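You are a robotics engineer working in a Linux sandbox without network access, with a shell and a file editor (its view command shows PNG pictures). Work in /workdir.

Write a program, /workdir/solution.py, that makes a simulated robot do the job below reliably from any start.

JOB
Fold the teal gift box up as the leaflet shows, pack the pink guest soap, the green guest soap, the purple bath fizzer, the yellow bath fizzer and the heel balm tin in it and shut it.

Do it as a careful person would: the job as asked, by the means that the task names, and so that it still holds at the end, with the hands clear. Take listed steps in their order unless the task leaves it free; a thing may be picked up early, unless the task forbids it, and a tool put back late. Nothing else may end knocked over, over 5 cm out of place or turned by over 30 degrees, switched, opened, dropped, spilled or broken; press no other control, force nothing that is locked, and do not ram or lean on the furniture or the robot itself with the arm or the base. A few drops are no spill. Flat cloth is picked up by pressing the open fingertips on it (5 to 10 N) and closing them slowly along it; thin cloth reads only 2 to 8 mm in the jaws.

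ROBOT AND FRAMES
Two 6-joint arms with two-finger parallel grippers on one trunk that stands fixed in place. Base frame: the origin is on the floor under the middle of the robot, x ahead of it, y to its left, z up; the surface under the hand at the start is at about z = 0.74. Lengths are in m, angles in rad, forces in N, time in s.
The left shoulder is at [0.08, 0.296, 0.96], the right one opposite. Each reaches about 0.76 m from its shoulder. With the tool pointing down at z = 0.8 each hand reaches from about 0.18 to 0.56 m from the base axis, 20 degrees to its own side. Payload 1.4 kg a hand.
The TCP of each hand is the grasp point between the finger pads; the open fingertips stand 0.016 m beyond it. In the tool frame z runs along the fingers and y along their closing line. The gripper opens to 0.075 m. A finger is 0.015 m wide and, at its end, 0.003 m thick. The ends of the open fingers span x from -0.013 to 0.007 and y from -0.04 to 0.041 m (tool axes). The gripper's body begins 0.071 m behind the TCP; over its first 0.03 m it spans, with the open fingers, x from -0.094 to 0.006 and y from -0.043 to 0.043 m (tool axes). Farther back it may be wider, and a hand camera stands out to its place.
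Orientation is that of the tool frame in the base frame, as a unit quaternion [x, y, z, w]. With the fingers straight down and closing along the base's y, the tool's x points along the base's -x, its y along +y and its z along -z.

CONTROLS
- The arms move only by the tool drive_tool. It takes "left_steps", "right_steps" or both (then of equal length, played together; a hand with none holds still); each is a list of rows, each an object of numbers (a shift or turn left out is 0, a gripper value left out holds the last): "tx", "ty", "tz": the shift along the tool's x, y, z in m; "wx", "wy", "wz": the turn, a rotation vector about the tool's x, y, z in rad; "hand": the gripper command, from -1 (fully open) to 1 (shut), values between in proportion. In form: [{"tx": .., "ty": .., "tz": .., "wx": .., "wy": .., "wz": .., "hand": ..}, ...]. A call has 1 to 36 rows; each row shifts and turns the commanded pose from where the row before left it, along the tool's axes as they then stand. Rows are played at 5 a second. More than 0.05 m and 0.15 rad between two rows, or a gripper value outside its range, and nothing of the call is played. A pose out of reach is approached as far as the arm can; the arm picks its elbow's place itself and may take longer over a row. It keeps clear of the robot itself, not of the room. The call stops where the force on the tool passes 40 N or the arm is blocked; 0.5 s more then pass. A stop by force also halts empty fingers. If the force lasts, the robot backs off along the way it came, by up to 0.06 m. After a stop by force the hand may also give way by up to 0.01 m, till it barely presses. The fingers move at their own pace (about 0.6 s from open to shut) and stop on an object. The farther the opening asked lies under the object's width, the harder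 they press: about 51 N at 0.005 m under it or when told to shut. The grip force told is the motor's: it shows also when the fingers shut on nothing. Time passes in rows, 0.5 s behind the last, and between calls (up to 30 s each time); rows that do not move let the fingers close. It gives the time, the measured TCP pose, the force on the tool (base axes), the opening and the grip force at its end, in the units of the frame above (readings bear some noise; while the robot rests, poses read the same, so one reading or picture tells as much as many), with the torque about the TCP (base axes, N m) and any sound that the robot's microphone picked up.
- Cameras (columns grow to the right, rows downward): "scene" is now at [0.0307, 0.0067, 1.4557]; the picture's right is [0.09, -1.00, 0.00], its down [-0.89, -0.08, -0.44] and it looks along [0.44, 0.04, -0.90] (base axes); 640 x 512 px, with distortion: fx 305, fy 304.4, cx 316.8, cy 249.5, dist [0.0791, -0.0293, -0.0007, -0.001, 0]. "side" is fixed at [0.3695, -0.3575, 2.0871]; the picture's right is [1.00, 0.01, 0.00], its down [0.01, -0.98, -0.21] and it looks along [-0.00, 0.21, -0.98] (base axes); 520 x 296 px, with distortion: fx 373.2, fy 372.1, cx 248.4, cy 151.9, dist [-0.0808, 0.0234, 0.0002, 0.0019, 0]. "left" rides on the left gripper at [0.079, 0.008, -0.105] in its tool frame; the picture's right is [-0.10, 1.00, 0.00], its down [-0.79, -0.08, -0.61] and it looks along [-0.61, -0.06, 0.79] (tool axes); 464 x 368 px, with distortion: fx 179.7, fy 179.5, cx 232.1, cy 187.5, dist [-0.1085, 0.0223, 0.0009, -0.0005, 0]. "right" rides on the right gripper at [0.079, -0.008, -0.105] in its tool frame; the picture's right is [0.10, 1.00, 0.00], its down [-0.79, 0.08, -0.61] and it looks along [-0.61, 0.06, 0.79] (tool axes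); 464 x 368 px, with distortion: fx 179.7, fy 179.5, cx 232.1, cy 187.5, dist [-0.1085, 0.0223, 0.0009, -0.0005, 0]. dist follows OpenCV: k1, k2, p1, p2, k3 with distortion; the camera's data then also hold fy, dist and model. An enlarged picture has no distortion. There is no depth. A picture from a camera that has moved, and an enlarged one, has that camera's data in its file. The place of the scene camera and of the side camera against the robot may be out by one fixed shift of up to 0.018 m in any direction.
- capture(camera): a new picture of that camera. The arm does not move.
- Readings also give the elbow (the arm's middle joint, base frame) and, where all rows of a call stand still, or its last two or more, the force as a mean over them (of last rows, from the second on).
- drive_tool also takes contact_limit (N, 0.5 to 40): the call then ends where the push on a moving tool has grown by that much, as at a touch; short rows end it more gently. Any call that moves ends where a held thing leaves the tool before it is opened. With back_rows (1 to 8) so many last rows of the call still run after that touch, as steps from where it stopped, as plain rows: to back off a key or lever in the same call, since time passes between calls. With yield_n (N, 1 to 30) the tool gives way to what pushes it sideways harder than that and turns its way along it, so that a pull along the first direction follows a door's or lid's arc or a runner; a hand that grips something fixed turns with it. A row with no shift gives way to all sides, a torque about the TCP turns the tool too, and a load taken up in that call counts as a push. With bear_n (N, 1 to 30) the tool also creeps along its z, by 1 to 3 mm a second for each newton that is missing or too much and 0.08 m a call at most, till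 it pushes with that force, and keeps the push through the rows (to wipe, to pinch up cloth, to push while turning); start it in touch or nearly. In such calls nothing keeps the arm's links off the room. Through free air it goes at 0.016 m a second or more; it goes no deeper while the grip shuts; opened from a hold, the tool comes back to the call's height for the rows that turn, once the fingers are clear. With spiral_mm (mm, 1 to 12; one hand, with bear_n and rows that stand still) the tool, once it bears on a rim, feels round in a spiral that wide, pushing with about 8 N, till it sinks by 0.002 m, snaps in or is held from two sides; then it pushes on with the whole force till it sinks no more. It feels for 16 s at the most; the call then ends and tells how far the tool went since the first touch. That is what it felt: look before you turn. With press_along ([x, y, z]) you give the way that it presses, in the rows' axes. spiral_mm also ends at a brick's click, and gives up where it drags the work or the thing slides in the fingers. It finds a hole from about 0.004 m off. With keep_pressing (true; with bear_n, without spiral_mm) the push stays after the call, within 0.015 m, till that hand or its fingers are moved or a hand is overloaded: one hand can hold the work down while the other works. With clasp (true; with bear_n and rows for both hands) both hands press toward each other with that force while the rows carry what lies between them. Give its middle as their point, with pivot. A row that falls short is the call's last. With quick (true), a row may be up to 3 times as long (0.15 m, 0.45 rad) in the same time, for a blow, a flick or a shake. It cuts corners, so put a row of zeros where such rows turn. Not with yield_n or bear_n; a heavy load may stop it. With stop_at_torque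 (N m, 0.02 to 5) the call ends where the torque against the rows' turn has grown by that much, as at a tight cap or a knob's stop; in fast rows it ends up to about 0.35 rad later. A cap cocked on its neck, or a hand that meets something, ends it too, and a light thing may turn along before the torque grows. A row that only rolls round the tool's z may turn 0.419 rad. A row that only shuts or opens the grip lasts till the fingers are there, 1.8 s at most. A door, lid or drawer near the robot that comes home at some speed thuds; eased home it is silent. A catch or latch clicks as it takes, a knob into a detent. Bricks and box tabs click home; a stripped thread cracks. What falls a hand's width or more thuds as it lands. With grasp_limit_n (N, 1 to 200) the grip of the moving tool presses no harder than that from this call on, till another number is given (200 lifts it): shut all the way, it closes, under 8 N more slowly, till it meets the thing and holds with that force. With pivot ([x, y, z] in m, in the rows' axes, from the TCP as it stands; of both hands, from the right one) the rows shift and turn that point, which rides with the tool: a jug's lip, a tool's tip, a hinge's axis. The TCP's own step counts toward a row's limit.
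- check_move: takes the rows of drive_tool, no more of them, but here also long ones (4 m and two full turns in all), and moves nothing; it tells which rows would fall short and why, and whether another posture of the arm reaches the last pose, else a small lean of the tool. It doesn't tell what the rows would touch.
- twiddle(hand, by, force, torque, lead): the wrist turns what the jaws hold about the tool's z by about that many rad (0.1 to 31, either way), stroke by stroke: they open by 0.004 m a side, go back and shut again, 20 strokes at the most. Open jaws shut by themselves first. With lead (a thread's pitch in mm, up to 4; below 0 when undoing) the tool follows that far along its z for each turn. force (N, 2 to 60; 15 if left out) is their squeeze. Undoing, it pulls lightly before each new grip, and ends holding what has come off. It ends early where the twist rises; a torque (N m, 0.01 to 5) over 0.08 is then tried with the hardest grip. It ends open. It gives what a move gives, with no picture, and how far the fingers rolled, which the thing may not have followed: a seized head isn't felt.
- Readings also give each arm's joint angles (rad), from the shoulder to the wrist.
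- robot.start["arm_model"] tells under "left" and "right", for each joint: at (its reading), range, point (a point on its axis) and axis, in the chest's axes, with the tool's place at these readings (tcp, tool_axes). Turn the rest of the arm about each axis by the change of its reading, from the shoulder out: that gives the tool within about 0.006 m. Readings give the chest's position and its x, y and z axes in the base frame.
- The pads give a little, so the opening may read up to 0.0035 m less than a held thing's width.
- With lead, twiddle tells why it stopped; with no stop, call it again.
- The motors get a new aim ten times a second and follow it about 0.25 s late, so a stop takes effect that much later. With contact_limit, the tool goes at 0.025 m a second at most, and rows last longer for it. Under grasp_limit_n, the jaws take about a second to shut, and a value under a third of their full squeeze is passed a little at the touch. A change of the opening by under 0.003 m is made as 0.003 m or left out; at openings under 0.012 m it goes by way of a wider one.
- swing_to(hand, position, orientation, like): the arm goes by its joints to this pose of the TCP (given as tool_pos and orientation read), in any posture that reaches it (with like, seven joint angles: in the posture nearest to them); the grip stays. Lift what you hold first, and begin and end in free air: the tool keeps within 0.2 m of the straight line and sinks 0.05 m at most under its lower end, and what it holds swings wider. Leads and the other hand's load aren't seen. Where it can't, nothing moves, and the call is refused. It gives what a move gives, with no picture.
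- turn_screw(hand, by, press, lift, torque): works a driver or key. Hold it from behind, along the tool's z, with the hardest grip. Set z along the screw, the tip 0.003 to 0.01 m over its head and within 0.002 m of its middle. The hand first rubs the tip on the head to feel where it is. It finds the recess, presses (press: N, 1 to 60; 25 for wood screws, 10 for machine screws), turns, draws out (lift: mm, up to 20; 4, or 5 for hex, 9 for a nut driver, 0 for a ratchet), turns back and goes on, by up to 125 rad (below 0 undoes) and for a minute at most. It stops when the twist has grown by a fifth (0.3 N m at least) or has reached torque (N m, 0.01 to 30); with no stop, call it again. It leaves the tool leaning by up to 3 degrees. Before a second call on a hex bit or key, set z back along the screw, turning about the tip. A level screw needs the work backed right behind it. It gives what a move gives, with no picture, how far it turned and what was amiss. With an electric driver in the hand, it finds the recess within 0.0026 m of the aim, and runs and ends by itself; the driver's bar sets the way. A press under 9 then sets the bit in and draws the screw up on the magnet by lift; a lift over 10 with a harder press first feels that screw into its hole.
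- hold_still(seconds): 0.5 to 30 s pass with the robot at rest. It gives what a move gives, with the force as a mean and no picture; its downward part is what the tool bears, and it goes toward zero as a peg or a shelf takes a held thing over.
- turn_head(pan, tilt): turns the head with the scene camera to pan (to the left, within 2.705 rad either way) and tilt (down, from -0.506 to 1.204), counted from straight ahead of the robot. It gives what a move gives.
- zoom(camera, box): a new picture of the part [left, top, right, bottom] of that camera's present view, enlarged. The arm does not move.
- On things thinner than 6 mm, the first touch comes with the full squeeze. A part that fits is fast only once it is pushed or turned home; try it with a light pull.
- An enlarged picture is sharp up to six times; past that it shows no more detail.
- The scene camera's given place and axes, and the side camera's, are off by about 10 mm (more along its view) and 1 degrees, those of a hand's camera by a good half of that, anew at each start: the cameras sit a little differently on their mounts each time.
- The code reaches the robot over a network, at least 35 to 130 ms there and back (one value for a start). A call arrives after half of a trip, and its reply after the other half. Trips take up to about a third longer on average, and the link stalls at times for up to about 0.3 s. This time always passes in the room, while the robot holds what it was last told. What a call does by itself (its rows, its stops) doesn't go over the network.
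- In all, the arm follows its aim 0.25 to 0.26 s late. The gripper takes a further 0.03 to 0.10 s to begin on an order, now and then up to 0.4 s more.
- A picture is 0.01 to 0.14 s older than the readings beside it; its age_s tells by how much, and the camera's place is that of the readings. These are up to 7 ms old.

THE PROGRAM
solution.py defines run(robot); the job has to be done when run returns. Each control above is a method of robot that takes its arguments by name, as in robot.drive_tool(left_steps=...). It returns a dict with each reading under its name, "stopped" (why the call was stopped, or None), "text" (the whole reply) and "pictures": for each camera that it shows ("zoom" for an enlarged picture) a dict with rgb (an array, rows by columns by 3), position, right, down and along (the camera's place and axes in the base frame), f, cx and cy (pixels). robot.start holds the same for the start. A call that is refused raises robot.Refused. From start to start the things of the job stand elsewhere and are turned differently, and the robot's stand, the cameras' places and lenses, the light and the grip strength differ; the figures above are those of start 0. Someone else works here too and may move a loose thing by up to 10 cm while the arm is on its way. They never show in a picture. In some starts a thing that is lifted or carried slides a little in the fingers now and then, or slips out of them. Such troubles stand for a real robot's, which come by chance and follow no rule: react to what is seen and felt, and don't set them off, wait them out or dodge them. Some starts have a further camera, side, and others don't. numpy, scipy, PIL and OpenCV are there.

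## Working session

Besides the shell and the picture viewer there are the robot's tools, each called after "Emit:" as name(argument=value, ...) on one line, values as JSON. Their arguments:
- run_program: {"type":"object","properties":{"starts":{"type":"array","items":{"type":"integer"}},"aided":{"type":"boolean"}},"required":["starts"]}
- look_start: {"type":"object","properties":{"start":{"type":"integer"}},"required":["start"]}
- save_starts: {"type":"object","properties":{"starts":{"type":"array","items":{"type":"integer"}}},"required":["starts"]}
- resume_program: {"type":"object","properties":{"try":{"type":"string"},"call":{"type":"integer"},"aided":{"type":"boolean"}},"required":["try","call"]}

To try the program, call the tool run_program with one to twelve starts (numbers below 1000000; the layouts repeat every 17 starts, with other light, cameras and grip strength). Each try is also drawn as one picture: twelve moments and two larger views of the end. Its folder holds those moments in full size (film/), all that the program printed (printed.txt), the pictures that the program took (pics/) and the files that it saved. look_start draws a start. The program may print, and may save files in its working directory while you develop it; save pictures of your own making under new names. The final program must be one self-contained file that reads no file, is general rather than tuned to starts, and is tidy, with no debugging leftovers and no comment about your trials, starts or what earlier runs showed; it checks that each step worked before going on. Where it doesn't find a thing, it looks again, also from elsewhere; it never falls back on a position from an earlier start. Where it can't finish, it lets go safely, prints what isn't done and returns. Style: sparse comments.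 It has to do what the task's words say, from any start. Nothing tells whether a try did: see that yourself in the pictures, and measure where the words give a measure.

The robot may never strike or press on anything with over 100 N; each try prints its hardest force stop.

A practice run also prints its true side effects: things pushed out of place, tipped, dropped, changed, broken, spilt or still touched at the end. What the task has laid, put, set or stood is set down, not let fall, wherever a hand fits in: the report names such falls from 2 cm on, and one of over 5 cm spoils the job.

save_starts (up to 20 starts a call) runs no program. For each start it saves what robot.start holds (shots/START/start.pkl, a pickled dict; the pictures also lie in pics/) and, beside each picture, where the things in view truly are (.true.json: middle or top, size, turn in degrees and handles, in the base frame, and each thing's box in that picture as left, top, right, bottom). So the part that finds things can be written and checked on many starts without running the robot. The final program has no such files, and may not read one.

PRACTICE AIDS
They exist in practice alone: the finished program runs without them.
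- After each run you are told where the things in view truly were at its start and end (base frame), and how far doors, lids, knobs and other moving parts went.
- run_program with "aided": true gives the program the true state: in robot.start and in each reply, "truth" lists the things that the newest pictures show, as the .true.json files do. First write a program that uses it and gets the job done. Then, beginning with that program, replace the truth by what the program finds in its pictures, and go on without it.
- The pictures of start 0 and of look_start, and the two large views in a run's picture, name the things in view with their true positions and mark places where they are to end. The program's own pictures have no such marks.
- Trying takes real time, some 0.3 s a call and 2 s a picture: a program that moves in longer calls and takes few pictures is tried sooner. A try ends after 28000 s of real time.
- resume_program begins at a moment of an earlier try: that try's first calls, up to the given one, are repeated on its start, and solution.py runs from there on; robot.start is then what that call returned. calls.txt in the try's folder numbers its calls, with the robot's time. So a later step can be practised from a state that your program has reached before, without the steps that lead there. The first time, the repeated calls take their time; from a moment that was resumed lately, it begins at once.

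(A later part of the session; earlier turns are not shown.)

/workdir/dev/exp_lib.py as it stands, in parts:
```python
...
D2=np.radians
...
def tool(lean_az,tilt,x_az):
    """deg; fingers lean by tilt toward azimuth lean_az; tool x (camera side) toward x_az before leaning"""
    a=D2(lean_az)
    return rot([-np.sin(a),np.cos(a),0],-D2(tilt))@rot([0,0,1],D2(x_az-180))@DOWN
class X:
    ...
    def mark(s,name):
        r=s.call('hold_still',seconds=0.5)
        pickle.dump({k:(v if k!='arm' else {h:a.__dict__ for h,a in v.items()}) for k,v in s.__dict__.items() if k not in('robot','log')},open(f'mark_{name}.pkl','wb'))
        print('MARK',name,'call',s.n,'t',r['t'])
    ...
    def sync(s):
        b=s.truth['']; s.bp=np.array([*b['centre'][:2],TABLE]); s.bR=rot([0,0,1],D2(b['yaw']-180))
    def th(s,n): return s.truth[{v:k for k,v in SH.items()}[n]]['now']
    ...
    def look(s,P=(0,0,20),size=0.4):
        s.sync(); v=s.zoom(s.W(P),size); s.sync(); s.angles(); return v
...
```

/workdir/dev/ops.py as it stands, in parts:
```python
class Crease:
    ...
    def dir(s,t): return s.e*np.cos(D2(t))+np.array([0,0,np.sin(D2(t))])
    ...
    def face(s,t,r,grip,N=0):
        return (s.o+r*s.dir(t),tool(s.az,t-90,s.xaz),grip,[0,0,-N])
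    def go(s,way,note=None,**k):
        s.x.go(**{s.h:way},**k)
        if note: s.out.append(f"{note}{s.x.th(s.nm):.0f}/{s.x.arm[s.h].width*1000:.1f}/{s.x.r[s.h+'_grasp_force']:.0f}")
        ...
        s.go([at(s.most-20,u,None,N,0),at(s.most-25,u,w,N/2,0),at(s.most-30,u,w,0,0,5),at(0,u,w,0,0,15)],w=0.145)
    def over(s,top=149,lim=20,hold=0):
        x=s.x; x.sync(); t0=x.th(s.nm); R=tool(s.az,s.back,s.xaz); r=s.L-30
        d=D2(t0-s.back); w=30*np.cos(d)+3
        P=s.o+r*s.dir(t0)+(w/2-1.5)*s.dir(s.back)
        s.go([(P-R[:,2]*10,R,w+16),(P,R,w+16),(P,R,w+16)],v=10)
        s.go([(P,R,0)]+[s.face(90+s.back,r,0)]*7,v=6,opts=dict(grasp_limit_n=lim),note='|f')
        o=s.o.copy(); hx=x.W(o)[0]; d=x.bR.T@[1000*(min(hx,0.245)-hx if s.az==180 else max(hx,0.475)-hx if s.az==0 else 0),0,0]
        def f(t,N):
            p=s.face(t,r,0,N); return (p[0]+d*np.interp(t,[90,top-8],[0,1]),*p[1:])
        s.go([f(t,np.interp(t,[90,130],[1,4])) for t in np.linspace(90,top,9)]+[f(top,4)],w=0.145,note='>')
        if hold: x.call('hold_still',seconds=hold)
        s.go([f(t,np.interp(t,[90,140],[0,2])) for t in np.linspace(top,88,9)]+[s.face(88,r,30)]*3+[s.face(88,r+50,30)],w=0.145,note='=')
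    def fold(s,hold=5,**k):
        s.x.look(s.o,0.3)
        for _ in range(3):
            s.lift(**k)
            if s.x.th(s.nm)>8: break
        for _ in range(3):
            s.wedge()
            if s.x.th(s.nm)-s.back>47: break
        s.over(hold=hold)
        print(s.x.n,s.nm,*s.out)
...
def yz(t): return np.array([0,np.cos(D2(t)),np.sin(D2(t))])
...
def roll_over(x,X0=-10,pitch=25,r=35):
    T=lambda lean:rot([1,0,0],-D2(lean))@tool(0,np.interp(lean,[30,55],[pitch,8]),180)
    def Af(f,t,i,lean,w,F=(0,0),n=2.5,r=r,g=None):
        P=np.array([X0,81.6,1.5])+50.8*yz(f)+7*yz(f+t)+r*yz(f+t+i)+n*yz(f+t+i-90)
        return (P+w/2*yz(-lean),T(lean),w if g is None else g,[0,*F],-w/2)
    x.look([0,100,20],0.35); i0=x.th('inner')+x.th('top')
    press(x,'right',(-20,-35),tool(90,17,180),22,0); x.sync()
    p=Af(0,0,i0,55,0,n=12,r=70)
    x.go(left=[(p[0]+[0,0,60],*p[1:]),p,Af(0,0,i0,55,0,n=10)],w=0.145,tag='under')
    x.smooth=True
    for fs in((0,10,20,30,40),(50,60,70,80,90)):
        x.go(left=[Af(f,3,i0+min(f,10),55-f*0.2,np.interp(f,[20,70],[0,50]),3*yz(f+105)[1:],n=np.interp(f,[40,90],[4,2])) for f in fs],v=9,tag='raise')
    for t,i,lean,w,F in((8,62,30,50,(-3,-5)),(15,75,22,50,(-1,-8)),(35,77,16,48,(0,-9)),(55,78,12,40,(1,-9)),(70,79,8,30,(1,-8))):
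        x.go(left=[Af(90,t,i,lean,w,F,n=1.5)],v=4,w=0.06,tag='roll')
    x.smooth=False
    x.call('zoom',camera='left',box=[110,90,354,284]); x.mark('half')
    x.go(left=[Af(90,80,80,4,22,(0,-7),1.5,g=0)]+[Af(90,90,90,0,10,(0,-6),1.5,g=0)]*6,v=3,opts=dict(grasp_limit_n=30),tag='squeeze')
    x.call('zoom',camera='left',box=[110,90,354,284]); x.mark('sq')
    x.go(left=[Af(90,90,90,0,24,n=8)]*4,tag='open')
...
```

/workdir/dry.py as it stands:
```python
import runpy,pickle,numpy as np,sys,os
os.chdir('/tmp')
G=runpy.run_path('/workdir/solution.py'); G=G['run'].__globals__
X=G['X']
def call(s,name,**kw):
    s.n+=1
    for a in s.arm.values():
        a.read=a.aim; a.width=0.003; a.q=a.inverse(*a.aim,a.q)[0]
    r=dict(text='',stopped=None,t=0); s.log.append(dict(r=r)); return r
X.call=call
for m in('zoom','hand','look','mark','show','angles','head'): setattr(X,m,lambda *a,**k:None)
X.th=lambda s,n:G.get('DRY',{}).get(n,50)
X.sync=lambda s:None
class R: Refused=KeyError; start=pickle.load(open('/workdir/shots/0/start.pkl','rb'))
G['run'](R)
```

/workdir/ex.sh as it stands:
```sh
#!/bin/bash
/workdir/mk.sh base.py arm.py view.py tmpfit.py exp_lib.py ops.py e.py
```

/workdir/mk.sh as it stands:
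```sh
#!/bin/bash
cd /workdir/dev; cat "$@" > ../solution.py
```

```bash
cd /workdir && cat dev/base.py dev/arm.py dev/view.py dev/box.py dev/tmpfit.py
```

```text
import numpy as np
import cv2
from scipy.ndimage import map_coordinates
from scipy.spatial.transform import Rotation as Rot

HANDS = ('left', 'right')
TABLE = 0.74
TIP = np.array([0.001, 0.0, 0.016])
DOWN = np.diag([-1.0, 1.0, -1.0])


def unit(v):
    v = np.asarray(v, float)
    return v / np.linalg.norm(v)


def rot(axis, angle):
    return cv2.Rodrigues(unit(axis) * float(angle))[0]


def turn(vector):
    return cv2.Rodrigues(np.array(vector, float))[0]


def rotvec(R):
    return Rot.from_matrix(R).as_rotvec()


class Chain:
    """Kinematics of one arm."""

    def __init__(self, model, chest):
        keep = [i for i, a in enumerate(model['axis']) if np.linalg.norm(a) > 0.5]
        self.keep = keep
        self.at = np.array(model['at'])[keep]
        self.lo, self.hi = np.array(model['range'])[keep].T
        self.points = np.array(model['point'])[keep] + chest
        self.axes = np.array([unit(model['axis'][i]) for i in keep])
        self.tcp = np.array(model['tcp']) + chest
        u, _, vt = np.linalg.svd(np.array(model['tool_axes']).T)
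        self.R = u @ vt

    def forward(self, q):
        R, t = np.eye(3), np.zeros(3)
        points, axes = np.empty((6, 3)), np.empty((6, 3))
        for i in range(6):
            points[i], axes[i] = R @ self.points[i] + t, R @ self.axes[i]
            Q = cv2.Rodrigues(axes[i] * (q[i] - self.at[i]))[0]
            R, t = Q @ R, Q @ (t - points[i]) + points[i]
        return R @ self.tcp + t, R @ self.R, points, axes

    def inverse(self, p, R, q):
        q = np.array(q, float)
        for _ in range(40):
            pq, Rq, points, axes = self.forward(q)
            e = np.r_[p - pq, 0.2 * cv2.Rodrigues(R @ Rq.T)[0].ravel()]
            miss = np.linalg.norm(e)
            if miss < 1e-4:
                break
            J = np.vstack([np.cross(axes, pq - points).T, 0.2 * axes.T])
            dq = np.linalg.solve(J.T @ J + 1e-4 * np.eye(6), J.T @ e)
            q = np.clip(q + dq * min(1, 0.4 / np.abs(dq).max()), self.lo, self.hi)
        return q, miss


HULL = np.array([[2, -1, 11, 6], [19, -1, -11, 18], [-14, 0, -36, 15], [-23, 0, -56, 17], [-90, -5, -45, 16],
                 [-15, 40, -74, 18], [-8, -36, -72, 15], [-60, 33, -83, 19], [-83, -30, -80, 22],
                 [-43, -10, -130, 31], [-46, -2, -169, 42], [87, 7, -117, 23], [40, 1, -103, 10],
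                 [69, 1, 77, 43], [51, 1, 36, 37], [2, 2, 5, 58], [59, 0, -1, 36], [118, -1, -3, 35]]) / 1000
HULL_LINK = np.array([0] * 13 + [1] * 3 + [2] * 2)


def gap_to_trunk(balls):
    reach = np.hypot(np.maximum(balls[:, 0] - 0.1475, 0), np.maximum(balls[:, 2] - 0.848, 0))
    return (reach - HULL[:, 3]).min() - 0.014


def gap_between(a, b):
    return (np.linalg.norm(a[:, None] - b, axis=2) - HULL[:, 3:] - HULL[:, 3]).min() + 0.019


class Arm(Chain):
    """One arm, with a model of how far its hand truly is from where it is read.

    The error is linear in joint offsets, a shift and lean of the arm's foot, sag under its own
    weight, link lengths, and the seat of the hand camera."""

    MASSES = np.array([1.47, 0.98, 0.47, 0.40, 0.65])
    STIFFNESS = np.array([80.0, 80.0, 80.0, 10.0, 10.0, 10.0])
    FLEX = np.array([0.0025, 0.0011, 0.0014, 0.005, 0.006, 0.003])
    OWN = 17
    strain = np.zeros(6)

    def __init__(self, name, start):
        super().__init__(start['arm_model'][name], np.array(start['chest position']))
        self.name = name
        self.shoulder = self.points[0].copy()
        self.info = np.eye(self.OWN + 6)
        self.sum = np.zeros(self.OWN + 6)
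        self.sum[11:15] = 1.0
        self.error = self.sum.copy()
        self.update(start)
        self.aim = self.read

    def update(self, reply):
        h = self.name
        self.read = (np.array(reply[h + '_tool_pos']), Rot.from_quat(reply[h + '_orientation']).as_matrix())
        self.q = np.array(reply[h + '_joint angles'])[self.keep]
        self.force = np.array(reply.get(h + '_mean force', reply[h + '_contact_force']))
        self.width = reply[h + '_grip_width']

    def basis(self, q):
        p, R, P, A = self.forward(q)
        centres = np.array([(P[1] + P[2]) / 2, (P[2] + P[3]) / 2, P[4], P[5], p + R @ [-0.04, 0, -0.08]])
        weights = np.outer(self.MASSES, [0, 0, -9.81])
        load = [np.cross(centres[j - 1:] - P[j], weights[j - 1:]).sum(0) @ A[j] for j in range(1, 5)]
        J = np.vstack([np.cross(A, p - P).T, A.T])
        E = np.eye(3)
        return np.c_[0.03 * J,
                     0.015 * np.vstack([E, 0 * E]),
                     0.02 * np.vstack([np.cross(E, p - P[0]).T, E])[:, :2],
                     J[:, 1:5] * load * [0.0008, 0.001, 0.003, 0.003],
                     0.004 * np.vstack([np.c_[P[2] - P[1], P[3] - P[2]], np.zeros((3, 2))])]

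    def offset(self, q):
        d = self.basis(q) @ self.error[:self.OWN]
        return d[:3], turn(d[3:])

    @property
    def pose(self):
        """Where the TCP truly is."""
        d, D = self.offset(self.q)
        (at, Q), (to, S) = self.forward(self.q)[:2], self.forward(self.q - self.strain)[:2]
        return self.read[0] + d + to - at, S @ Q.T @ D @ self.read[1]

    @property
    def tip(self):
        p, R = self.pose
        return p + R @ TIP

    def aim_for(self, p, R, q, push=None, point=TIP):
        """The command that truly brings the TCP to this pose and makes the tip push with this force,
        the joint angles there and the shortfall."""
        for _ in range(2):
            d, D = self.offset(q)
            aim = p - d, D.T @ R
            q, miss = self.inverse(*aim, q)
        self.strain = np.zeros(6)
        if push is not None and np.any(push):
            at, Q, P, A = self.forward(q)
            torque = np.cross(A, at + Q @ point - P) @ push
            self.strain = torque * self.FLEX
            to, S = self.forward(q + torque / self.STIFFNESS + self.strain)[:2]
            aim = aim[0] + to - at, S @ Q.T @ aim[1]
        return aim, q, miss

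    def hull(self, q):
        """Centres of the balls (HULL) that stand for the hand, the wrist and the forearm."""
        p, R, P, A = self.forward(q)
        out = np.sign(A[4] @ (P[4] - P[3])) * A[4]
        down = np.cross(out, A[3])
        back = unit(P[2] - P[3])
        origins = np.array([p, P[3], P[3]])
        frames = np.array([R * [1, 1 if self.name == 'left' else -1, 1],
                           np.c_[out, A[3], down * np.sign(down @ (P[4] - P[3]))],
                           np.c_[back, A[3], np.cross(back, A[3])]])
        return origins[HULL_LINK] + np.einsum('kij,kj->ki', frames[HULL_LINK], HULL[:, :3])

    def camera_basis(self, view):
        p, R = self.read
        B = self.basis(self.q)
        B[:3] += np.cross(B[3:].T, view.given[0] - p).T
        return np.c_[B, np.block([[0.005 * R, 0 * R], [0 * R, 0.011 * R]])]

    def place_camera(self, view):
        view.shift(self.camera_basis(view) @ self.error)

    def learn(self, A, y, cov):
        W = np.linalg.inv(cov)
        self.info += A.T @ W @ A
        self.sum += A.T @ W @ y
        self.error = np.linalg.solve(self.info, self.sum)

    def learn_seat(self, view, pixels):
        """Takes in where the hand camera sees the tips of its own open fingers."""
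        p, R = self.read
        corners = p + np.array([[0.0062, s * (self.width / 2 + 0.0013), 0.0157] for s in (-1, 1)]) @ R.T
        seat = self.camera_basis(view)
        seat[:, :self.OWN] = 0

        def seen(e):
            view.shift(seat @ e)
            return view.project(corners)[0].ravel()

        e = np.zeros(len(self.error))
        for _ in range(3):
            A = np.array([(seen(e + 0.01 * d) - seen(e)) / 0.01 for d in np.eye(len(e))]).T
            y = pixels.ravel() - seen(e) + A @ e
            e = np.linalg.solve(A.T @ A + 0.2 * np.eye(len(e)), A.T @ y)
        self.learn(A, y, np.eye(4) * (view.f / 900) ** 2)


class View:
    """A picture and the camera that took it."""

    def __init__(self, picture):
        self.rgb = np.asarray(picture['rgb']).astype(np.float32)
        self.f, self.cx, self.cy = picture['f'], picture['cx'], picture['cy']
        self.fy = picture.get('fy', self.f)
        self.dist = np.array(picture.get('dist', np.zeros(5)), float)
        u, _, vt = np.linalg.svd(np.c_[picture['right'], picture['down'], picture['along']])
        self.given = np.array(picture['position'], float), u @ vt
        self.shift(np.zeros(6))

    def shift(self, d):
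        self.moved = np.array(d)
        self.p, self.R = self.given[0] + d[:3], turn(d[3:]) @ self.given[1]

    def project(self, P):
        d = (np.atleast_2d(P) - self.p) @ self.R
        z = np.maximum(d[:, 2], 1e-3)
        x, y = d[:, 0] / z, d[:, 1] / z
        r2 = x * x + y * y
        k1, k2, p1, p2, _ = self.dist
        k = 1 + k1 * r2 + k2 * r2 * r2
        u = self.cx + self.f * (x * k + 2 * p1 * x * y + p2 * (r2 + 2 * x * x))
        v = self.cy + self.fy * (y * k + p1 * (r2 + 2 * y * y) + 2 * p2 * x * y)
        h, w = self.rgb.shape[:2]
        return np.c_[u, v], (d[:, 2] > 0.02) & (r2 < 4) & (u > 2) & (v > 2) & (u < w - 3) & (v < h - 3)

    def on_plane(self, pixels, z):
        K = np.array([[self.f, 0, self.cx], [0, self.fy, self.cy], [0, 0, 1]])
        n = cv2.undistortPoints(np.array(pixels, float).reshape(-1, 1, 2), K, self.dist).reshape(-1, 2)
        rays = np.c_[n, np.ones(len(n))] @ self.R.T
        return self.p + rays * ((z - self.p[2]) / rays[:, 2])[:, None]


def sample(image, uv):
    return map_coordinates(image, [uv[..., 1], uv[..., 0]], order=1, cval=0)


def fingertips(view):
    """Pixels of the two open fingertips in an enlarged hand picture, or None."""
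    light = cv2.GaussianBlur(view.rgb.max(2), (0, 0), 1.0)
    h, w = light.shape
    dark = np.percentile(light, 8)
    rough = light < dark + 0.35 * (np.median(light[:h // 4]) - dark)
    rough = cv2.morphologyEx(rough.astype(np.uint8), cv2.MORPH_OPEN, np.ones((5, 5), np.uint8))
    tips = []
    for left in (0, w // 2):
        n, labels, stats, _ = cv2.connectedComponentsWithStats(rough[:, left:left + w // 2])
        if n < 2:
            return None
        rows, cols = np.nonzero(labels == 1 + stats[1:, cv2.CC_STAT_AREA].argmax())
        top = rows.min()
        if not 12 < top < h - 20:
            return None
        u = cols[rows < top + 3].mean() + left
        v = np.arange(top - 10, top + 8, 0.25)
        line = sample(light, np.c_[np.full(len(v), u), v])
        tips.append([u, v[np.argmax(line < (line[:12].mean() + line[-12:].mean()) / 2)]])
    return np.array(tips)


def both(half):
    return half + [(-x, y) for x, y in half[::-1]]


def blank():
    """The panels as they lie flat, in mm: name -> (parent, point of the crease, way across it, outline)."""
    panels = {
        'base': (None, None, None, both([(91.5, -81.6), (91.5, 81.6)])),
        'front': ('base', (0, 81.6), (0, 1), both([(93, 81.6), (93, 132.4)])),
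        'top': ('front', (0, 132.4), (0, 1), both([(89, 132.4), (89, 139.4)])),
        'inner': ('top', (0, 139.4), (0, 1),
                  both([(89, 139.4), (86, 190.1), (68, 190.1), (66, 193.1), (33, 193.1), (31, 190.1)])),
        'back': ('base', (0, -81.6), (0, -1), both([(93, -81.6), (93, -132.5)])),
        'lid': ('back', (0, -132.5), (0, -1), both([(87.3, -132.5), (87.3, -285.5)])),
        'flap': ('lid', (0, -285.5), (0, -1), both([(83, -285.5), (70.7, -331)]))}
    for s, end in ((1, 'far'), (-1, 'near')):
        def flip(points, t=1):
            return [(s * x, t * y) for x, y in points]
        panels[end + ' side'] = 'base', (s * 91.5, 0), (s, 0), flip([(91.5, 80), (142.9, 80), (142.9, -80), (91.5, -80)])
        panels[end + ' wing'] = 'lid', (s * 87.3, -225), (s, 0), flip(
            [(87.3, -139.5), (104, -147.5), (117, -163), (130.2, -188), (130.2, -265), (87.3, -281)])
        for t, place in ((1, ' front ear'), (-1, ' back ear')):
            panels[end + place] = end + ' side', (s * 117, t * 78.4), (0, t), flip(
                [(93.8, 78.4), (93.8, 138.9), (130.8, 138.9), (141, 119), (141, 78.4)], t)
    return panels


PANELS = blank()


def fold(angles):
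    """Where each panel is in the box's frame at these crease angles (degrees): name -> (turn, shift)."""
    frames = {'base': (np.eye(3), np.array([0, 0, 1.5]))}
    for name, (parent, point, way, _) in PANELS.items():
        if parent:
            R, t = frames[parent]
            Q, o = rot([way[1], -way[0], 0], np.radians(angles.get(name, 0))), np.array([*point, 0])
            frames[name] = R @ Q, t + R @ (o - Q @ o)
    return frames
from scipy.optimize import least_squares
HALF=np.array([(0,190.1),(31,190.1),(33,193.1),(66,193.1),(68,190.1),(86,190.1),(89,139.4),(93.8,138.9),(130.8,138.9),(141,119),(141,80),(142.9,80),(142.9,-80),(141,-80),(141,-119),(130.8,-138.8),(93.8,-138.8),(88,-139.8),(104,-147.5),(117,-163),(130.2,-188),(130.2,-265),(88,-281),(88,-288),(82.4,-288),(70.7,-331),(0,-331)])/1000
def outline(step=0.004):
    P,N=[],[]
    for a,b in zip(HALF[:-1],HALF[1:]):
        L=np.linalg.norm(b-a)
        if L<0.01: continue
        for t in np.linspace(0.003/L,1-0.003/L,int((L-0.004)/step)+1):
            for s in(1,-1):
                p=a+(b-a)*t; d=(b-a)/L
                P.append([s*p[0],p[1],0]); N.append([-s*d[1],d[0],0])
    return np.array(P),np.array(N)
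def flatfit(v,P,N,ranges=(25,18,12,8,5,3,3)):
    im=v.rgb; T=im[...,2]-im[...,0]; Tn=T/(im[...,2]+im[...,0]+10); x=v.moved.copy(); x0=x.copy()
    for rg in ranges:
        v.shift(x); uv,ok=v.project(P); tg=np.cross(N,[0,0,1])
        t=v.project(P+1e-4*tg)[0]-uv; n=np.c_[t[:,1],-t[:,0]]; n/=np.linalg.norm(n,axis=1)[:,None]+1e-12
        n*=np.sign(((v.project(P+1e-3*N)[0]-uv)*n).sum(1))[:,None]
        s=np.arange(-rg-3,rg+3.01,0.5); U=uv[:,None]+s[None,:,None]*n[:,None]
        pr=sample(T,U); pn=sample(Tn,U)
        g=(pr[:,4:-8]-pr[:,8:-4]); good=(pn[:,:-12]>0.12)&(pn[:,12:]<-0.08)
        gg=g*good; k=np.clip(gg.argmax(1),1,g.shape[1]-2); i=np.arange(len(k)); ok&=gg[i,k]>15
        a,b,d=g[i,k-1],g[i,k],g[i,k+1]
        obs=uv+(s[k+6]+0.5*np.clip(0.5*(a-d)/np.minimum(a-2*b+d,-1e-6),-1,1))[:,None]*n
        def f(x):
            v.shift(x); return np.r_[((v.project(P[ok])[0]-obs[ok])*n[ok]).sum(1),(x-x0)[:3]/0.01*rg/6,(x-x0)[3:]/0.1*rg/6]
        r=least_squares(f,x,loss='cauchy',f_scale=max(0.4,rg/6),x_scale=0.01); x=r.x
    v.shift(x)
    return x,np.linalg.inv(r.jac.T@r.jac)*0.7**2,ok.sum(),np.median(abs(r.fun))
```

Emit:
resume_program(try="028_start0", call=41, aided=true)

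```text
start 0: the program ran to its end; ended at 270 s after 68 calls; force stops 0; side effects: none; picture: runs/053_start0/film.png
truly, at the start (base frame, m): teal gift box middle [0.372, -0.137, 0.741], turned 171.0 degrees; pink guest soap middle [0.31, 0.22, 0.753], turned -87.0 degrees; teal gift box inside top [0.372, -0.139, 0.743], turned 171.0 degrees; green guest soap middle [0.392, 0.138, 0.753], turned -87.0 degrees; purple bath fizzer middle [0.31, 0.138, 0.753], turned -90.0 degrees; yellow bath fizzer middle [0.392, 0.22, 0.753], turned -90.0 degrees; heel balm tin middle [0.472, 0.18, 0.753], turned -90.0 degrees; teal gift box front wall middle [0.389, -0.031, 0.741], turned to -0.0 degrees (shut 90.0, open 0.0); teal gift box right side middle [0.256, -0.118, 0.741], turned to 0.0 degrees (shut 90.0, open 0.0); teal gift box right front ear middle [0.273, -0.012, 0.741], turned to -0.0 degrees (shut 90.0, open 0.0); teal gift box wall top middle [0.393, -0.003, 0.741], turned to -0.0 degrees (shut 90.0, open 0.0); teal gift box inner wall middle [0.398, 0.026, 0.741], turned to -0.0 degrees (shut 90.0, open 0.0); teal gift box back wall middle [0.355, -0.243, 0.741], turned to -0.0 degrees (shut 90.0, open 0.0); teal gift box right back ear middle [0.239, -0.224, 0.741], turned to 0.0 degrees (shut 90.0, open 0.0); teal gift box left side middle [0.488, -0.156, 0.741], turned to 0.0 degrees (shut 90.0, open 0.0); teal gift box left front ear middle [0.504, -0.049, 0.741], turned to -0.0 degrees (shut 90.0, open 0.0)
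truly, at the end (base frame, m): teal gift box middle [0.378, -0.213, 0.742], turned -179.0 degrees; pink guest soap middle [0.31, 0.22, 0.753], turned -87.0 degrees; teal gift box inside top [0.378, -0.215, 0.743], turned -179.0 degrees; green guest soap middle [0.392, 0.138, 0.753], turned -87.0 degrees; purple bath fizzer middle [0.31, 0.138, 0.753], turned -90.0 degrees; yellow bath fizzer middle [0.392, 0.22, 0.753], turned -90.0 degrees; heel balm tin middle [0.472, 0.18, 0.753], turned -90.0 degrees; teal gift box right back ear middle [0.313, -0.296, 0.769], turned to 82.2 degrees (shut 90.0, open 0.0); teal gift box right side middle [0.284, -0.214, 0.767], turned to 85.0 degrees (shut 90.0, open 0.0); teal gift box back wall middle [0.379, -0.321, 0.742], turned to -0.0 degrees (shut 90.0, open 0.0); teal gift box left back ear middle [0.444, -0.294, 0.769], turned to 82.8 degrees (shut 90.0, open 0.0); teal gift box right front ear middle [0.312, -0.133, 0.769], turned to 85.1 degrees (shut 90.0, open 0.0); teal gift box right lid wing middle [0.273, -0.427, 0.742], turned to 0.1 degrees (shut 90.0, open 0.0); teal gift box lid middle [0.38, -0.423, 0.741], turned to 0.0 degrees (shut 90.0, open 0.0); teal gift box left side middle [0.471, -0.212, 0.767], turned to 85.6 degrees (shut 90.0, open 0.0); soap tray middle [0.39, 0.18, 0.745], turned -90.0 degrees
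truly, parts that move: teal gift box front wall turns from 90 (shut) to 0 (open) degrees: -0 at the start, -0.1 to 0.6 on the way, 0.1 at the end; teal gift box right side turns from 90 (shut) to 0 (open) degrees: 0 at the start, 0 to 144.6 on the way, 85 at the end; teal gift box right front ear turns from 90 (shut) to 0 (open) degrees: -0 at the start, -18.5 to 148.1 on the way, 85.1 at the end; teal gift box wall top turns from 90 (shut) to 0 (open) degrees: -0 at the start, -0.2 to 2 on the way, 0 at the end; teal gift box inner wall turns from 90 (shut) to 0 (open) degrees: -0 at the start, -0 to 87.6 on the way, 45.4 at the end; teal gift box back wall turns from 90 (shut) to 0 (open) degrees: -0 at the start, -0.2 to 0.6 on the way, -0 at the end; teal gift box right back ear turns from 90 (shut) to 0 (open) degrees: 0 at the start, -18.8 to 146.7 on the way, 82.2 at the end; teal gift box left side turns from 90 (shut) to 0 (open) degrees: 0 at the start, 0 to 146.6 on the way, 85.6 at the end
       [408 -196 -8 t0] 
56 sideF |1/47.8/15 >57/46.7/15 =27/57.5/0 |31/38.9/7 >88/38.0/12 |f80/2.5/22 >142/4.8/19 =86/29.7/0
       [396 -199 -6 t0] earBF=-9 earFF=-9 sideF=86
71 sideN |0/47.6/14 >51/47.4/14 =22/57.3/0 |23/44.6/10 >75/41.9/11 |f75/2.5/21 >142/3.7/18 =84/29.7/0
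MARK sides call 72 t 161.1
       [380 -202 -7 t0] earBN=-6 earFN=-6 sideN=84
|1/45.5/15 >56/44.6/15 =26/56.6/0 |31/36.8/7 >88/37.5/10 [378 -206 -7 t0] inner=46 sideF=79
       [378 -206 -7 t0] 
       [386 -221 3 t0] earFF=77 sideF=86
       [381 -221 1 t0] earFN=85
       [384 -215 -4 t0] earBF=83
       [378 -213 1 t0] earBN=82
MARK ears call 109 t 269.7
```

```bash
cd /workdir && cat > dev/e.py <<'EOF'
RESUME='053_start0/mark_ears.pkl'
DRY=dict(inner=45,top=0)
def main(x):
    roll_over(x)
    x.look(); x.mark('rolled')
EOF
./ex.sh; python dry.py | grep '!!'
```

```text
(no output)
```

Emit:
resume_program(try="053_start0", call=109, aided=true)

```text
start 0: the program ran to its end; ended at 296 s after 19 calls; force stops 0; side effects: gift box is still touched; picture: runs/054_start0/film.png
truly, at the start (base frame, m): teal gift box middle [0.372, -0.137, 0.741], turned 171.0 degrees; pink guest soap middle [0.31, 0.22, 0.753], turned -87.0 degrees; teal gift box inside top [0.372, -0.139, 0.743], turned 171.0 degrees; green guest soap middle [0.392, 0.138, 0.753], turned -87.0 degrees; purple bath fizzer middle [0.31, 0.138, 0.753], turned -90.0 degrees; yellow bath fizzer middle [0.392, 0.22, 0.753], turned -90.0 degrees; heel balm tin middle [0.472, 0.18, 0.753], turned -90.0 degrees; teal gift box front wall middle [0.389, -0.031, 0.741], turned to -0.0 degrees (shut 90.0, open 0.0); teal gift box right side middle [0.256, -0.118, 0.741], turned to 0.0 degrees (shut 90.0, open 0.0); teal gift box right front ear middle [0.273, -0.012, 0.741], turned to -0.0 degrees (shut 90.0, open 0.0); teal gift box wall top middle [0.393, -0.003, 0.741], turned to -0.0 degrees (shut 90.0, open 0.0); teal gift box inner wall middle [0.398, 0.026, 0.741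], turned to -0.0 degrees (shut 90.0, open 0.0); teal gift box back wall middle [0.355, -0.243, 0.741], turned to -0.0 degrees (shut 90.0, open 0.0); teal gift box right back ear middle [0.239, -0.224, 0.741], turned to 0.0 degrees (shut 90.0, open 0.0); teal gift box left side middle [0.488, -0.156, 0.741], turned to 0.0 degrees (shut 90.0, open 0.0); teal gift box left front ear middle [0.504, -0.049, 0.741], turned to -0.0 degrees (shut 90.0, open 0.0)
truly, at the end (base frame, m): teal gift box middle [0.378, -0.213, 0.741], turned -179.0 degrees; pink guest soap middle [0.31, 0.22, 0.753], turned -87.0 degrees; teal gift box inside top [0.378, -0.215, 0.743], turned -179.0 degrees; green guest soap middle [0.392, 0.138, 0.753], turned -87.0 degrees; purple bath fizzer middle [0.31, 0.138, 0.753], turned -90.0 degrees; yellow bath fizzer middle [0.392, 0.22, 0.753], turned -90.0 degrees; heel balm tin middle [0.472, 0.18, 0.753], turned -90.0 degrees; teal gift box front wall middle [0.377, -0.106, 0.741], turned to -0.0 degrees (shut 90.0, open 0.0); teal gift box right front ear middle [0.312, -0.134, 0.77], turned to 86.6 degrees (shut 90.0, open 0.0); teal gift box wall top middle [0.376, -0.077, 0.742], turned to 0.2 degrees (shut 90.0, open 0.0); teal gift box right back ear middle [0.313, -0.296, 0.769], turned to 82.2 degrees (shut 90.0, open 0.0); teal gift box back wall middle [0.379, -0.321, 0.741], turned to 0.0 degrees (shut 90.0, open 0.0); teal gift box inner wall middle [0.376, -0.056, 0.76], turned to 45.7 degrees (shut 90.0, open 0.0); teal gift box left front ear middle [0.442, -0.128, 0.769], turned to 76.8 degrees (shut 90.0, open 0.0); teal gift box right side middle [0.284, -0.214, 0.767], turned to 84.9 degrees (shut 90.0, open 0.0); teal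 gift box left back ear middle [0.444, -0.294, 0.769], turned to 82.8 degrees (shut 90.0, open 0.0)
truly, parts that move: teal gift box front wall turns from 90 (shut) to 0 (open) degrees: -0 at the start, -0.1 to 0.6 on the way, -0 at the end; teal gift box right side turns from 90 (shut) to 0 (open) degrees: 0 at the start, 0 to 144.6 on the way, 84.9 at the end; teal gift box right front ear turns from 90 (shut) to 0 (open) degrees: -0 at the start, -18.5 to 148.1 on the way, 86.6 at the end; teal gift box wall top turns from 90 (shut) to 0 (open) degrees: -0 at the start, -0.2 to 2 on the way, 0.2 at the end; teal gift box inner wall turns from 90 (shut) to 0 (open) degrees: -0 at the start, -0 to 87.6 on the way, 45.7 at the end; teal gift box back wall turns from 90 (shut) to 0 (open) degrees: -0 at the start, -0.2 to 0.6 on the way, 0 at the end; teal gift box right back ear turns from 90 (shut) to 0 (open) degrees: 0 at the start, -18.8 to 146.7 on the way, 82.2 at the end; teal gift box left side turns from 90 (shut) to 0 (open) degrees: 0 at the start, 0 to 146.6 on the way, 85.6 at the end
       [378 -213 1 t0] 
#113 under l -11,172,22 e=-1,1,2 F=-1,1,1 w=0.0/37 [378 -213 1 t0]  
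#114 raise l -7,117,83 e=3,-15,16 F=-0,1,-0 w=19.8/0 [378 -213 1 t0]  
#115 raise l -12,62,75 e=-2,-10,10 F=-1,2,1 w=49.7/0 [378 -213 1 t0]  
#116 roll l -24,79,41 e=-14,9,-20 F=-3,4,2 w=49.7/0 [378 -213 1 t0]  
#117 roll l -31,95,18 e=-21,27,-33 F=-1,3,1 w=49.7/0 [378 -213 1 t0]  
#118 roll l -30,95,15 e=-20,27,-25 F=-1,1,6 w=49.5/0 [378 -213 1 t0]  
#119 roll l -30,99,12 e=-20,30,-17 F=-2,1,10 w=39.8/0 [378 -213 1 t0] earFN=82 
#120 roll l -31,103,10 e=-21,33,-13 F=-4,3,9 w=29.9/0 [378 -213 1 t0] earFN=73 
MARK half call 122 t 289.6
#123 squeeze l -26,84,10 e=-16,5,-8 F=-3,3,4 w=2.3/31 [378 -213 1 t0] earFN=87 
MARK sq call 125 t 293.3
#126 open l -12,80,14 e=-2,2,-3 F=-1,2,-0 w=24.4/0 [378 -213 1 t0]  
       [378 -213 1 t0] 
MARK rolled call 128 t 296.0
```

```bash
cd /workdir && python - <<'EOF'
s=open('dev/ops.py').read()
a=s.index("    p=Af(0,0,i0,55,0,n=12,r=70)"); b=s.index("    for t,i,lean,w,F in")
new='''    def pin(f,sg,g,F=0,r=20): return (np.array([X0,81.6,1.5])+57.8*yz(f)+r*yz(sg),T(90-sg),g,F*yz(f+90))
    x.go(left=[pin(20,i0,30,r=90),pin(0,i0,30,r=65),pin(0,i0,30)]+[pin(0,i0,0)]*6,w=0.145,opts=dict(grasp_limit_n=30),tag='pinch')
    x.go(left=[pin(f,sg,0,F) for f,sg,F in((5,60,4),(15,75,5),(45,85,4),(70,90,3),(84,92,2))],v=8,tag='up')
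    x.call('hold_still',seconds=3)
    x.go(left=[pin(50,85,0)]+[pin(50,85,30)]*3+[pin(50,85,30,r=70)],tag='rel')
    f0,i0=x.th('front'),x.th('inner')+x.th('top')
    x.mark('raised')
    x.go(left=[Af(f0,0,i0,30,20,n=25,r=70),Af(f0,0,i0,45,20,n=10)],w=0.145,tag='under',opts=dict(grasp_limit_n=200))
    x.smooth=True
    for fs in((55,65,75),(82,90)):
        x.go(left=[Af(f,3,i0+10,55-f*0.2,np.interp(f,[20,70],[0,50]),2*yz(f+105)[1:],n=np.interp(f,[40,90],[4,2])) for f in fs],v=9,tag='raise')
'''
open('dev/ops.py','w').write(s[:a]+new+s[b:])
EOF
sed -i 's/DRY=.*/DRY=dict(inner=42,top=0,front=48)/' dev/e.py; ./ex.sh; python dry.py | grep '!!'
```

```text
(no output)
```

Emit:
resume_program(try="053_start0", call=109, aided=true)

```text
start 0: the program ran to its end; ended at 310 s after 24 calls; force stops 0; side effects: gift box is still touched; gift box inner is still touched; picture: runs/055_start0/film.png
truly, at the start (base frame, m): teal gift box middle [0.372, -0.137, 0.741], turned 171.0 degrees; pink guest soap middle [0.31, 0.22, 0.753], turned -87.0 degrees; teal gift box inside top [0.372, -0.139, 0.743], turned 171.0 degrees; green guest soap middle [0.392, 0.138, 0.753], turned -87.0 degrees; purple bath fizzer middle [0.31, 0.138, 0.753], turned -90.0 degrees; yellow bath fizzer middle [0.392, 0.22, 0.753], turned -90.0 degrees; heel balm tin middle [0.472, 0.18, 0.753], turned -90.0 degrees; teal gift box front wall middle [0.389, -0.031, 0.741], turned to -0.0 degrees (shut 90.0, open 0.0); teal gift box right side middle [0.256, -0.118, 0.741], turned to 0.0 degrees (shut 90.0, open 0.0); teal gift box right front ear middle [0.273, -0.012, 0.741], turned to -0.0 degrees (shut 90.0, open 0.0); teal gift box wall top middle [0.393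, -0.003, 0.741], turned to -0.0 degrees (shut 90.0, open 0.0); teal gift box inner wall middle [0.398, 0.026, 0.741], turned to -0.0 degrees (shut 90.0, open 0.0); teal gift box back wall middle [0.355, -0.243, 0.741], turned to -0.0 degrees (shut 90.0, open 0.0); teal gift box right back ear middle [0.239, -0.224, 0.741], turned to 0.0 degrees (shut 90.0, open 0.0); teal gift box left side middle [0.488, -0.156, 0.741], turned to 0.0 degrees (shut 90.0, open 0.0); teal gift box left front ear middle [0.504, -0.049, 0.741], turned to -0.0 degrees (shut 90.0, open 0.0)
truly, at the end (base frame, m): teal gift box middle [0.378, -0.213, 0.741], turned -179.0 degrees; pink guest soap middle [0.31, 0.22, 0.753], turned -87.0 degrees; teal gift box inside top [0.378, -0.215, 0.743], turned -179.0 degrees; green guest soap middle [0.392, 0.138, 0.753], turned -87.0 degrees; purple bath fizzer middle [0.31, 0.138, 0.753], turned -90.0 degrees; yellow bath fizzer middle [0.392, 0.22, 0.753], turned -90.0 degrees; heel balm tin middle [0.472, 0.18, 0.753], turned -90.0 degrees; teal gift box inner wall middle [0.377, -0.16, 0.8], turned to 75.3 degrees (shut 90.0, open 0.0); teal gift box wall top middle [0.377, -0.134, 0.796], turned to 11.2 degrees (shut 90.0, open 0.0); teal gift box front wall middle [0.377, -0.133, 0.767], turned to 91.4 degrees (shut 90.0, open 0.0); teal gift box right back ear middle [0.312, -0.296, 0.77], turned to 82.2 degrees (shut 90.0, open 0.0); teal gift box right front ear middle [0.311, -0.141, 0.771], turned to 99.5 degrees (shut 90.0, open 0.0); teal gift box back wall middle [0.379, -0.321, 0.741], turned to 0.0 degrees (shut 90.0, open 0.0); teal gift box right side middle [0.283, -0.214, 0.767], turned to 82.6 degrees (shut 90.0, open 0.0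); teal gift box left front ear middle [0.444, -0.138, 0.772], turned to 96.2 degrees (shut 90.0, open 0.0); teal gift box left back ear middle [0.447, -0.295, 0.772], turned to 82.8 degrees (shut 90.0, open 0.0)
truly, parts that move: teal gift box front wall turns from 90 (shut) to 0 (open) degrees: -0 at the start, -0 to 93.2 on the way, 91.4 at the end; teal gift box right side turns from 90 (shut) to 0 (open) degrees: 0 at the start, 0 to 85 on the way, 82.6 at the end; teal gift box right front ear turns from 90 (shut) to 0 (open) degrees: -0 at the start, -0 to 124 on the way, 99.5 at the end; teal gift box wall top turns from 90 (shut) to 0 (open) degrees: -0 at the start, -0.9 to 14.8 on the way, 11.2 at the end; teal gift box inner wall turns from 90 (shut) to 0 (open) degrees: -0 at the start, -0 to 76.3 on the way, 75.3 at the end; teal gift box back wall turns from 90 (shut) to 0 (open) degrees: -0 at the start, -0 to -0 on the way, 0 at the end; teal gift box right back ear turns from 90 (shut) to 0 (open) degrees: 0 at the start, 0 to 82.2 on the way, 82.2 at the end; teal gift box left side turns from 90 (shut) to 0 (open) degrees: 0 at the start, 0 to 85.6 on the way, 80.2 at the end
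       [378 -213 1 t0] 
#113 pinch l -10,155,17 e=0,1,1 F=-1,1,1 w=2.3/28 [378 -213 1 t0]  
#114 up l -10,99,77 e=-0,12,-2 F=-5,11,-1 w=2.3/29 [378 -213 1 t0] front=72 inner=24 earFF=85 earFN=87 
#116 rel l -11,126,111 e=-1,1,-4 F=1,-1,-2 w=30.4/0 [378 -213 1 t0] front=38 inner=41 sideF=80 
MARK raised call 117 t 291.1
#118 under l -12,152,63 e=-2,1,0 F=-1,2,1 w=20.5/0 [378 -213 1 t0]  
#119 raise l -8,93,78 e=2,-2,8 F=-3,7,1 w=49.9/1 [378 -213 1 t0] front=60 inner=51 earFF=82 top=2 
#120 raise l -8,65,84 e=2,-9,17 F=3,1,3 w=49.9/0 [378 -213 1 t0] front=86 earFF=89 earFN=89 
#121 roll l -7,58,82 e=3,-12,22 F=-2,4,8 w=49.7/0 [378 -213 1 t0] front=91 inner=53 earFF=91 earFN=92 top=5 
#122 roll l -7,54,79 e=3,-14,28 F=-3,5,15 w=49.5/0 [378 -213 1 t0] inner=60 
#123 roll l -6,54,76 e=4,-14,37 F=-1,-0,16 w=49.5/0 [378 -213 1 t0] inner=65 top=8 
#124 roll l -6,57,72 e=4,-12,43 F=-3,2,20 w=38.9/0 [378 -213 1 t0] inner=70 earFF=94 earFN=97 top=10 
#125 roll l -6,60,69 e=4,-11,45 F=-6,6,20 w=29.7/0 [378 -213 1 t0] inner=72 earFF=97 earFN=103 
MARK half call 127 t 304.0
#128 squeeze l -6,72,64 e=4,-6,47 F=-3,5,18 w=0.0/9 [378 -213 1 t0] front=93 inner=76 earFF=108 earFN=124 sideN=83 top=15 
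MARK sq call 130 t 307.7
#131 open l -6,64,64 e=4,-14,47 F=-5,4,12 w=24.2/0 [378 -213 1 t0] front=91 earFF=96 earFN=100 top=11 
       [378 -213 1 t0] 
MARK rolled call 133 t 310.4
```

```bash
cd /workdir && python - <<'EOF'
s=open('dev/ops.py').read()
a=s.index("    def over("); b=s.index("    def fold(")
new='''    def over(s,gap=12,hold=0,deep=15,tt=135):
        x=s.x; x.sync(); t0=x.th(s.nm); R=tool(s.az,s.back,s.xaz); r=s.L-deep
        d=D2(t0-s.back); w=deep*np.cos(d)+3
        P=s.o+r*s.dir(t0)+(w/2-1.5)*s.dir(s.back)
        s.go([(P-R[:,2]*20,R,w+16),(P,R,w+16),(P,R,w+16)],v=10)
        s.go([(P,R,0)]+[s.face(90+s.back,r,0)]*5,v=6,opts=dict(grasp_limit_n=45),note='|f')
        s.go([s.face(t,r,0,np.interp(t,[90,125],[1,9])) for t in np.linspace(90,tt,7)]+[s.face(tt,r,0,9)],w=0.145,note='>')
        R=tool(s.az,tt-90,s.xaz); low=s.dir(tt+90)
        def fork(t,N): return (s.o+r*s.dir(t)+1.5*s.dir(t-90)+gap/2*low,R,gap,[0,0,-N])
        top=180-np.degrees(np.arcsin((0.1-(gap+2.5)*low[2])/r))
        s.go([fork(t,9) for t in np.linspace(tt+8,top,4)]+[fork(top,14)]*2,note='v')
        if hold: x.call('hold_still',seconds=hold)
        s.go([fork(150,5),fork(135,3)]+[s.face(t,r,gap) for t in np.linspace(127,98,5)]+[s.face(98,r,30)]*2+[s.face(98,r+40,30)],w=0.145,note='=')
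'''
s=s[:a]+new+s[b:]
s=s.replace("def fold(s,hold=5,**k)","def fold(s,hold=4,gap=12,tt=135,**k)").replace("s.over(hold=hold)","s.over(gap,hold,tt=tt)")
open('dev/ops.py','w').write(s)
EOF
cat > dev/e.py <<'EOF'
RESUME='028_start0/mark_a.pkl'
DRY=dict(inner=38,top=0)
def main(x):
    Crease(x,'sideF',(91.5,-20),0,51.4,270,most=55).fold()
    Crease(x,'sideN',(-91.5,-40),180,51.4,270,most=48,back=-12).fold(tt=130)
    x.mark('sides')
EOF
./ex.sh; python dry.py | grep '!!'
```

```text
(no output)
```

Emit:
resume_program(try="028_start0", call=41, aided=true)

```text
start 0: the program ran to its end; ended at 161 s after 33 calls; force stops 0; side effects: none; picture: runs/056_start0/film.png
truly, at the start (base frame, m): teal gift box middle [0.372, -0.137, 0.741], turned 171.0 degrees; pink guest soap middle [0.31, 0.22, 0.753], turned -87.0 degrees; teal gift box inside top [0.372, -0.139, 0.743], turned 171.0 degrees; green guest soap middle [0.392, 0.138, 0.753], turned -87.0 degrees; purple bath fizzer middle [0.31, 0.138, 0.753], turned -90.0 degrees; yellow bath fizzer middle [0.392, 0.22, 0.753], turned -90.0 degrees; heel balm tin middle [0.472, 0.18, 0.753], turned -90.0 degrees; teal gift box front wall middle [0.389, -0.031, 0.741], turned to -0.0 degrees (shut 90.0, open 0.0); teal gift box right side middle [0.256, -0.118, 0.741], turned to 0.0 degrees (shut 90.0, open 0.0); teal gift box right front ear middle [0.273, -0.012, 0.741], turned to -0.0 degrees (shut 90.0, open 0.0); teal gift box wall top middle [0.393, -0.003, 0.741], turned to -0.0 degrees (shut 90.0, open 0.0); teal gift box inner wall middle [0.398, 0.026, 0.741], turned to -0.0 degrees (shut 90.0, open 0.0); teal gift box back wall middle [0.355, -0.243, 0.741], turned to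 -0.0 degrees (shut 90.0, open 0.0); teal gift box right back ear middle [0.239, -0.224, 0.741], turned to 0.0 degrees (shut 90.0, open 0.0); teal gift box left side middle [0.488, -0.156, 0.741], turned to 0.0 degrees (shut 90.0, open 0.0); teal gift box left front ear middle [0.504, -0.049, 0.741], turned to -0.0 degrees (shut 90.0, open 0.0)
truly, at the end (base frame, m): teal gift box middle [0.394, -0.2, 0.742], turned 176.0 degrees; pink guest soap middle [0.31, 0.22, 0.753], turned -87.0 degrees; teal gift box inside top [0.393, -0.201, 0.743], turned 176.0 degrees; green guest soap middle [0.392, 0.138, 0.753], turned -87.0 degrees; purple bath fizzer middle [0.31, 0.138, 0.753], turned -90.0 degrees; yellow bath fizzer middle [0.392, 0.22, 0.753], turned -90.0 degrees; heel balm tin middle [0.472, 0.18, 0.753], turned -90.0 degrees; teal gift box right side middle [0.298, -0.192, 0.767], turned to 80.1 degrees (shut 90.0, open 0.0); teal gift box right back ear middle [0.289, -0.299, 0.767], turned to -1.0 degrees (shut 90.0, open 0.0); teal gift box back wall middle [0.385, -0.307, 0.742], turned to -0.0 degrees (shut 90.0, open 0.0); teal gift box right front ear middle [0.306, -0.085, 0.767], turned to -1.0 degrees (shut 90.0, open 0.0); teal gift box front wall middle [0.402, -0.093, 0.742], turned to 0.0 degrees (shut 90.0, open 0.0); teal gift box right lid wing middle [0.271, -0.403, 0.742], turned to 0.0 degrees (shut 90.0, open 0.0); soap tray middle [0.39, 0.18, 0.745], turned -90.0 degrees; teal gift box left side middle [0.488, -0.207, 0.767], turned to 82.3 degrees (shut 90.0, open 0.0); teal gift box left back ear middle [0.48, -0.314, 0.767], turned to -0.9 degrees (shut 90.0, open 0.0)
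truly, parts that move: teal gift box front wall turns from 90 (shut) to 0 (open) degrees: -0 at the start, -0 to 0.1 on the way, 0 at the end; teal gift box right side turns from 90 (shut) to 0 (open) degrees: 0 at the start, 0 to 138.7 on the way, 80.1 at the end; teal gift box right front ear turns from 90 (shut) to 0 (open) degrees: -0 at the start, -5.9 to -0 on the way, -1 at the end; teal gift box wall top turns from 90 (shut) to 0 (open) degrees: -0 at the start, -0 to -0 on the way, 0 at the end; teal gift box inner wall turns from 90 (shut) to 0 (open) degrees: -0 at the start, -0 to -0 on the way, 0 at the end; teal gift box back wall turns from 90 (shut) to 0 (open) degrees: -0 at the start, -0 to 0.1 on the way, -0 at the end; teal gift box right back ear turns from 90 (shut) to 0 (open) degrees: 0 at the start, -6 to 0.5 on the way, -1 at the end; teal gift box left side turns from 90 (shut) to 0 (open) degrees: 0 at the start, 0 to 141.8 on the way, 82.3 at the end
       [408 -196 -8 t0] 
57 sideF |0/47.8/15 >57/46.7/15 =27/57.5/0 |30/40.3/6 >88/38.6/12 |f79/2.1/51 >135/2.3/51 v139/13.1/5 =83/30.1/0
       [377 -198 -4 t0] sideF=83
73 sideN |0/46.7/14 >50/46.7/14 =19/57.7/0 |21/43.2/6 >72/43.0/10 |f76/2.1/48 >128/2.1/48 v137/12.9/5 =80/29.9/0
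MARK sides call 74 t 161.1
```

```bash
cd /workdir && cat lg.py | head -30; python lg.py 056 52 57; python lg.py 056 69 73; ls runs/056_start0/film
```

```text
import pickle,sys,numpy as np,glob
np.set_printoptions(suppress=True,precision=2,linewidth=200)
L=pickle.load(open(glob.glob(f'runs/{sys.argv[1]}*/log.pkl')[0],'rb'))
for e in L:
    r=e['r']
    if int(sys.argv[2])<=e['n']<=int(sys.argv[3]) and 'right_grip_width' in r:
        h=sys.argv[4] if len(sys.argv)>4 else 'right'
        p,R=e['pose'][h]; w=r[h+'_grip_width']
        print(e['n'],w,r[h+'_grasp_force'],'z',[round(float((p+R@[0,s*w/2,0.016])[2]*1000-740),1) for s in(-1,1)],'pitch',round(float(np.degrees(R[2,0])),1),r[h+'_contact_force'],r[h+'_torque'],np.array(r[h+'_joint angles']))
52 0.0299 0.1 z [25.2, 30.2] pitch 0.2 [6.1, 1.7, -0.4] [0.0, 0.06, 0.02] [ 0.25  1.08  0.    0.99  1.17  1.53 -1.24]
53 0.0021 51.2 z [36.3, 36.7] pitch 0.4 [2.2, -0.2, 0.3] [-0.02, 0.13, -0.01] [ 0.26  0.97  0.    1.17  1.11  1.53 -1.23]
54 0.0023 50.9 z [27.2, 25.6] pitch -0.2 [2.8, 0.3, 7.6] [-0.13, -0.13, 0.0] [ 0.49  0.53  0.    2.48 -0.62  1.98 -1.13]
55 0.0131 4.9 z [21.3, 11.7] pitch -0.5 [1.4, -0.2, 13.3] [-0.09, -0.23, 0.03] [ 0.51  0.59  0.    2.52 -0.73  2.01 -1.11]
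56 0.0131 4.9 z [20.5, 11.0] pitch -0.4 [1.4, -0.5, 12.6] [-0.07, -0.26, -0.03] [ 0.52  0.59  0.    2.52 -0.73  2.01 -1.11]
57 0.0301 0.1 z [75.7, 71.4] pitch 0.4 [-1.2, -1.3, -2.4] [0.03, -0.07, -0.02] [ 0.33  0.56  0.    1.72  0.67  1.65 -1.16]
69 0.0021 48.5 z [40.7, 40.3] pitch 1.0 [-0.1, 0.8, 0.2] [-0.06, -0.17, -0.06] [ 0.65  0.02  0.    2.66  0.22  1.75 -0.88]
70 0.0021 48.0 z [33.0, 34.3] pitch 0.5 [-0.4, -0.4, 9.8] [-0.05, 0.11, -0.04] [ 0.3   0.84  0.    1.67  1.21  1.37 -1.29]
71 0.0129 4.8 z [11.7, 20.3] pitch 1.3 [-1.4, -0.6, 12.0] [0.01, 0.3, -0.02] [ 0.29  0.95  0.    1.59  1.25  1.36 -1.3 ]
72 0.0129 4.2 z [11.2, 19.9] pitch 1.2 [-0.8, 0.4, 12.6] [-0.02, 0.32, -0.02] [ 0.29  0.95  0.    1.59  1.24  1.36 -1.3 ]
73 0.0299 0.1 z [74.6, 78.7] pitch 0.2 [0.0, 0.2, -1.7] [0.04, -0.05, -0.02] [ 0.45  0.2   0.    2.23  0.77  1.52 -1.08]
00_68s.png
01_75s.png
02_87s.png
03_94s.png
04_99s.png
05_105s.png
06_118s.png
07_127s.png
08_134s.png
09_142s.png
10_160s.png
11_161s.png
```

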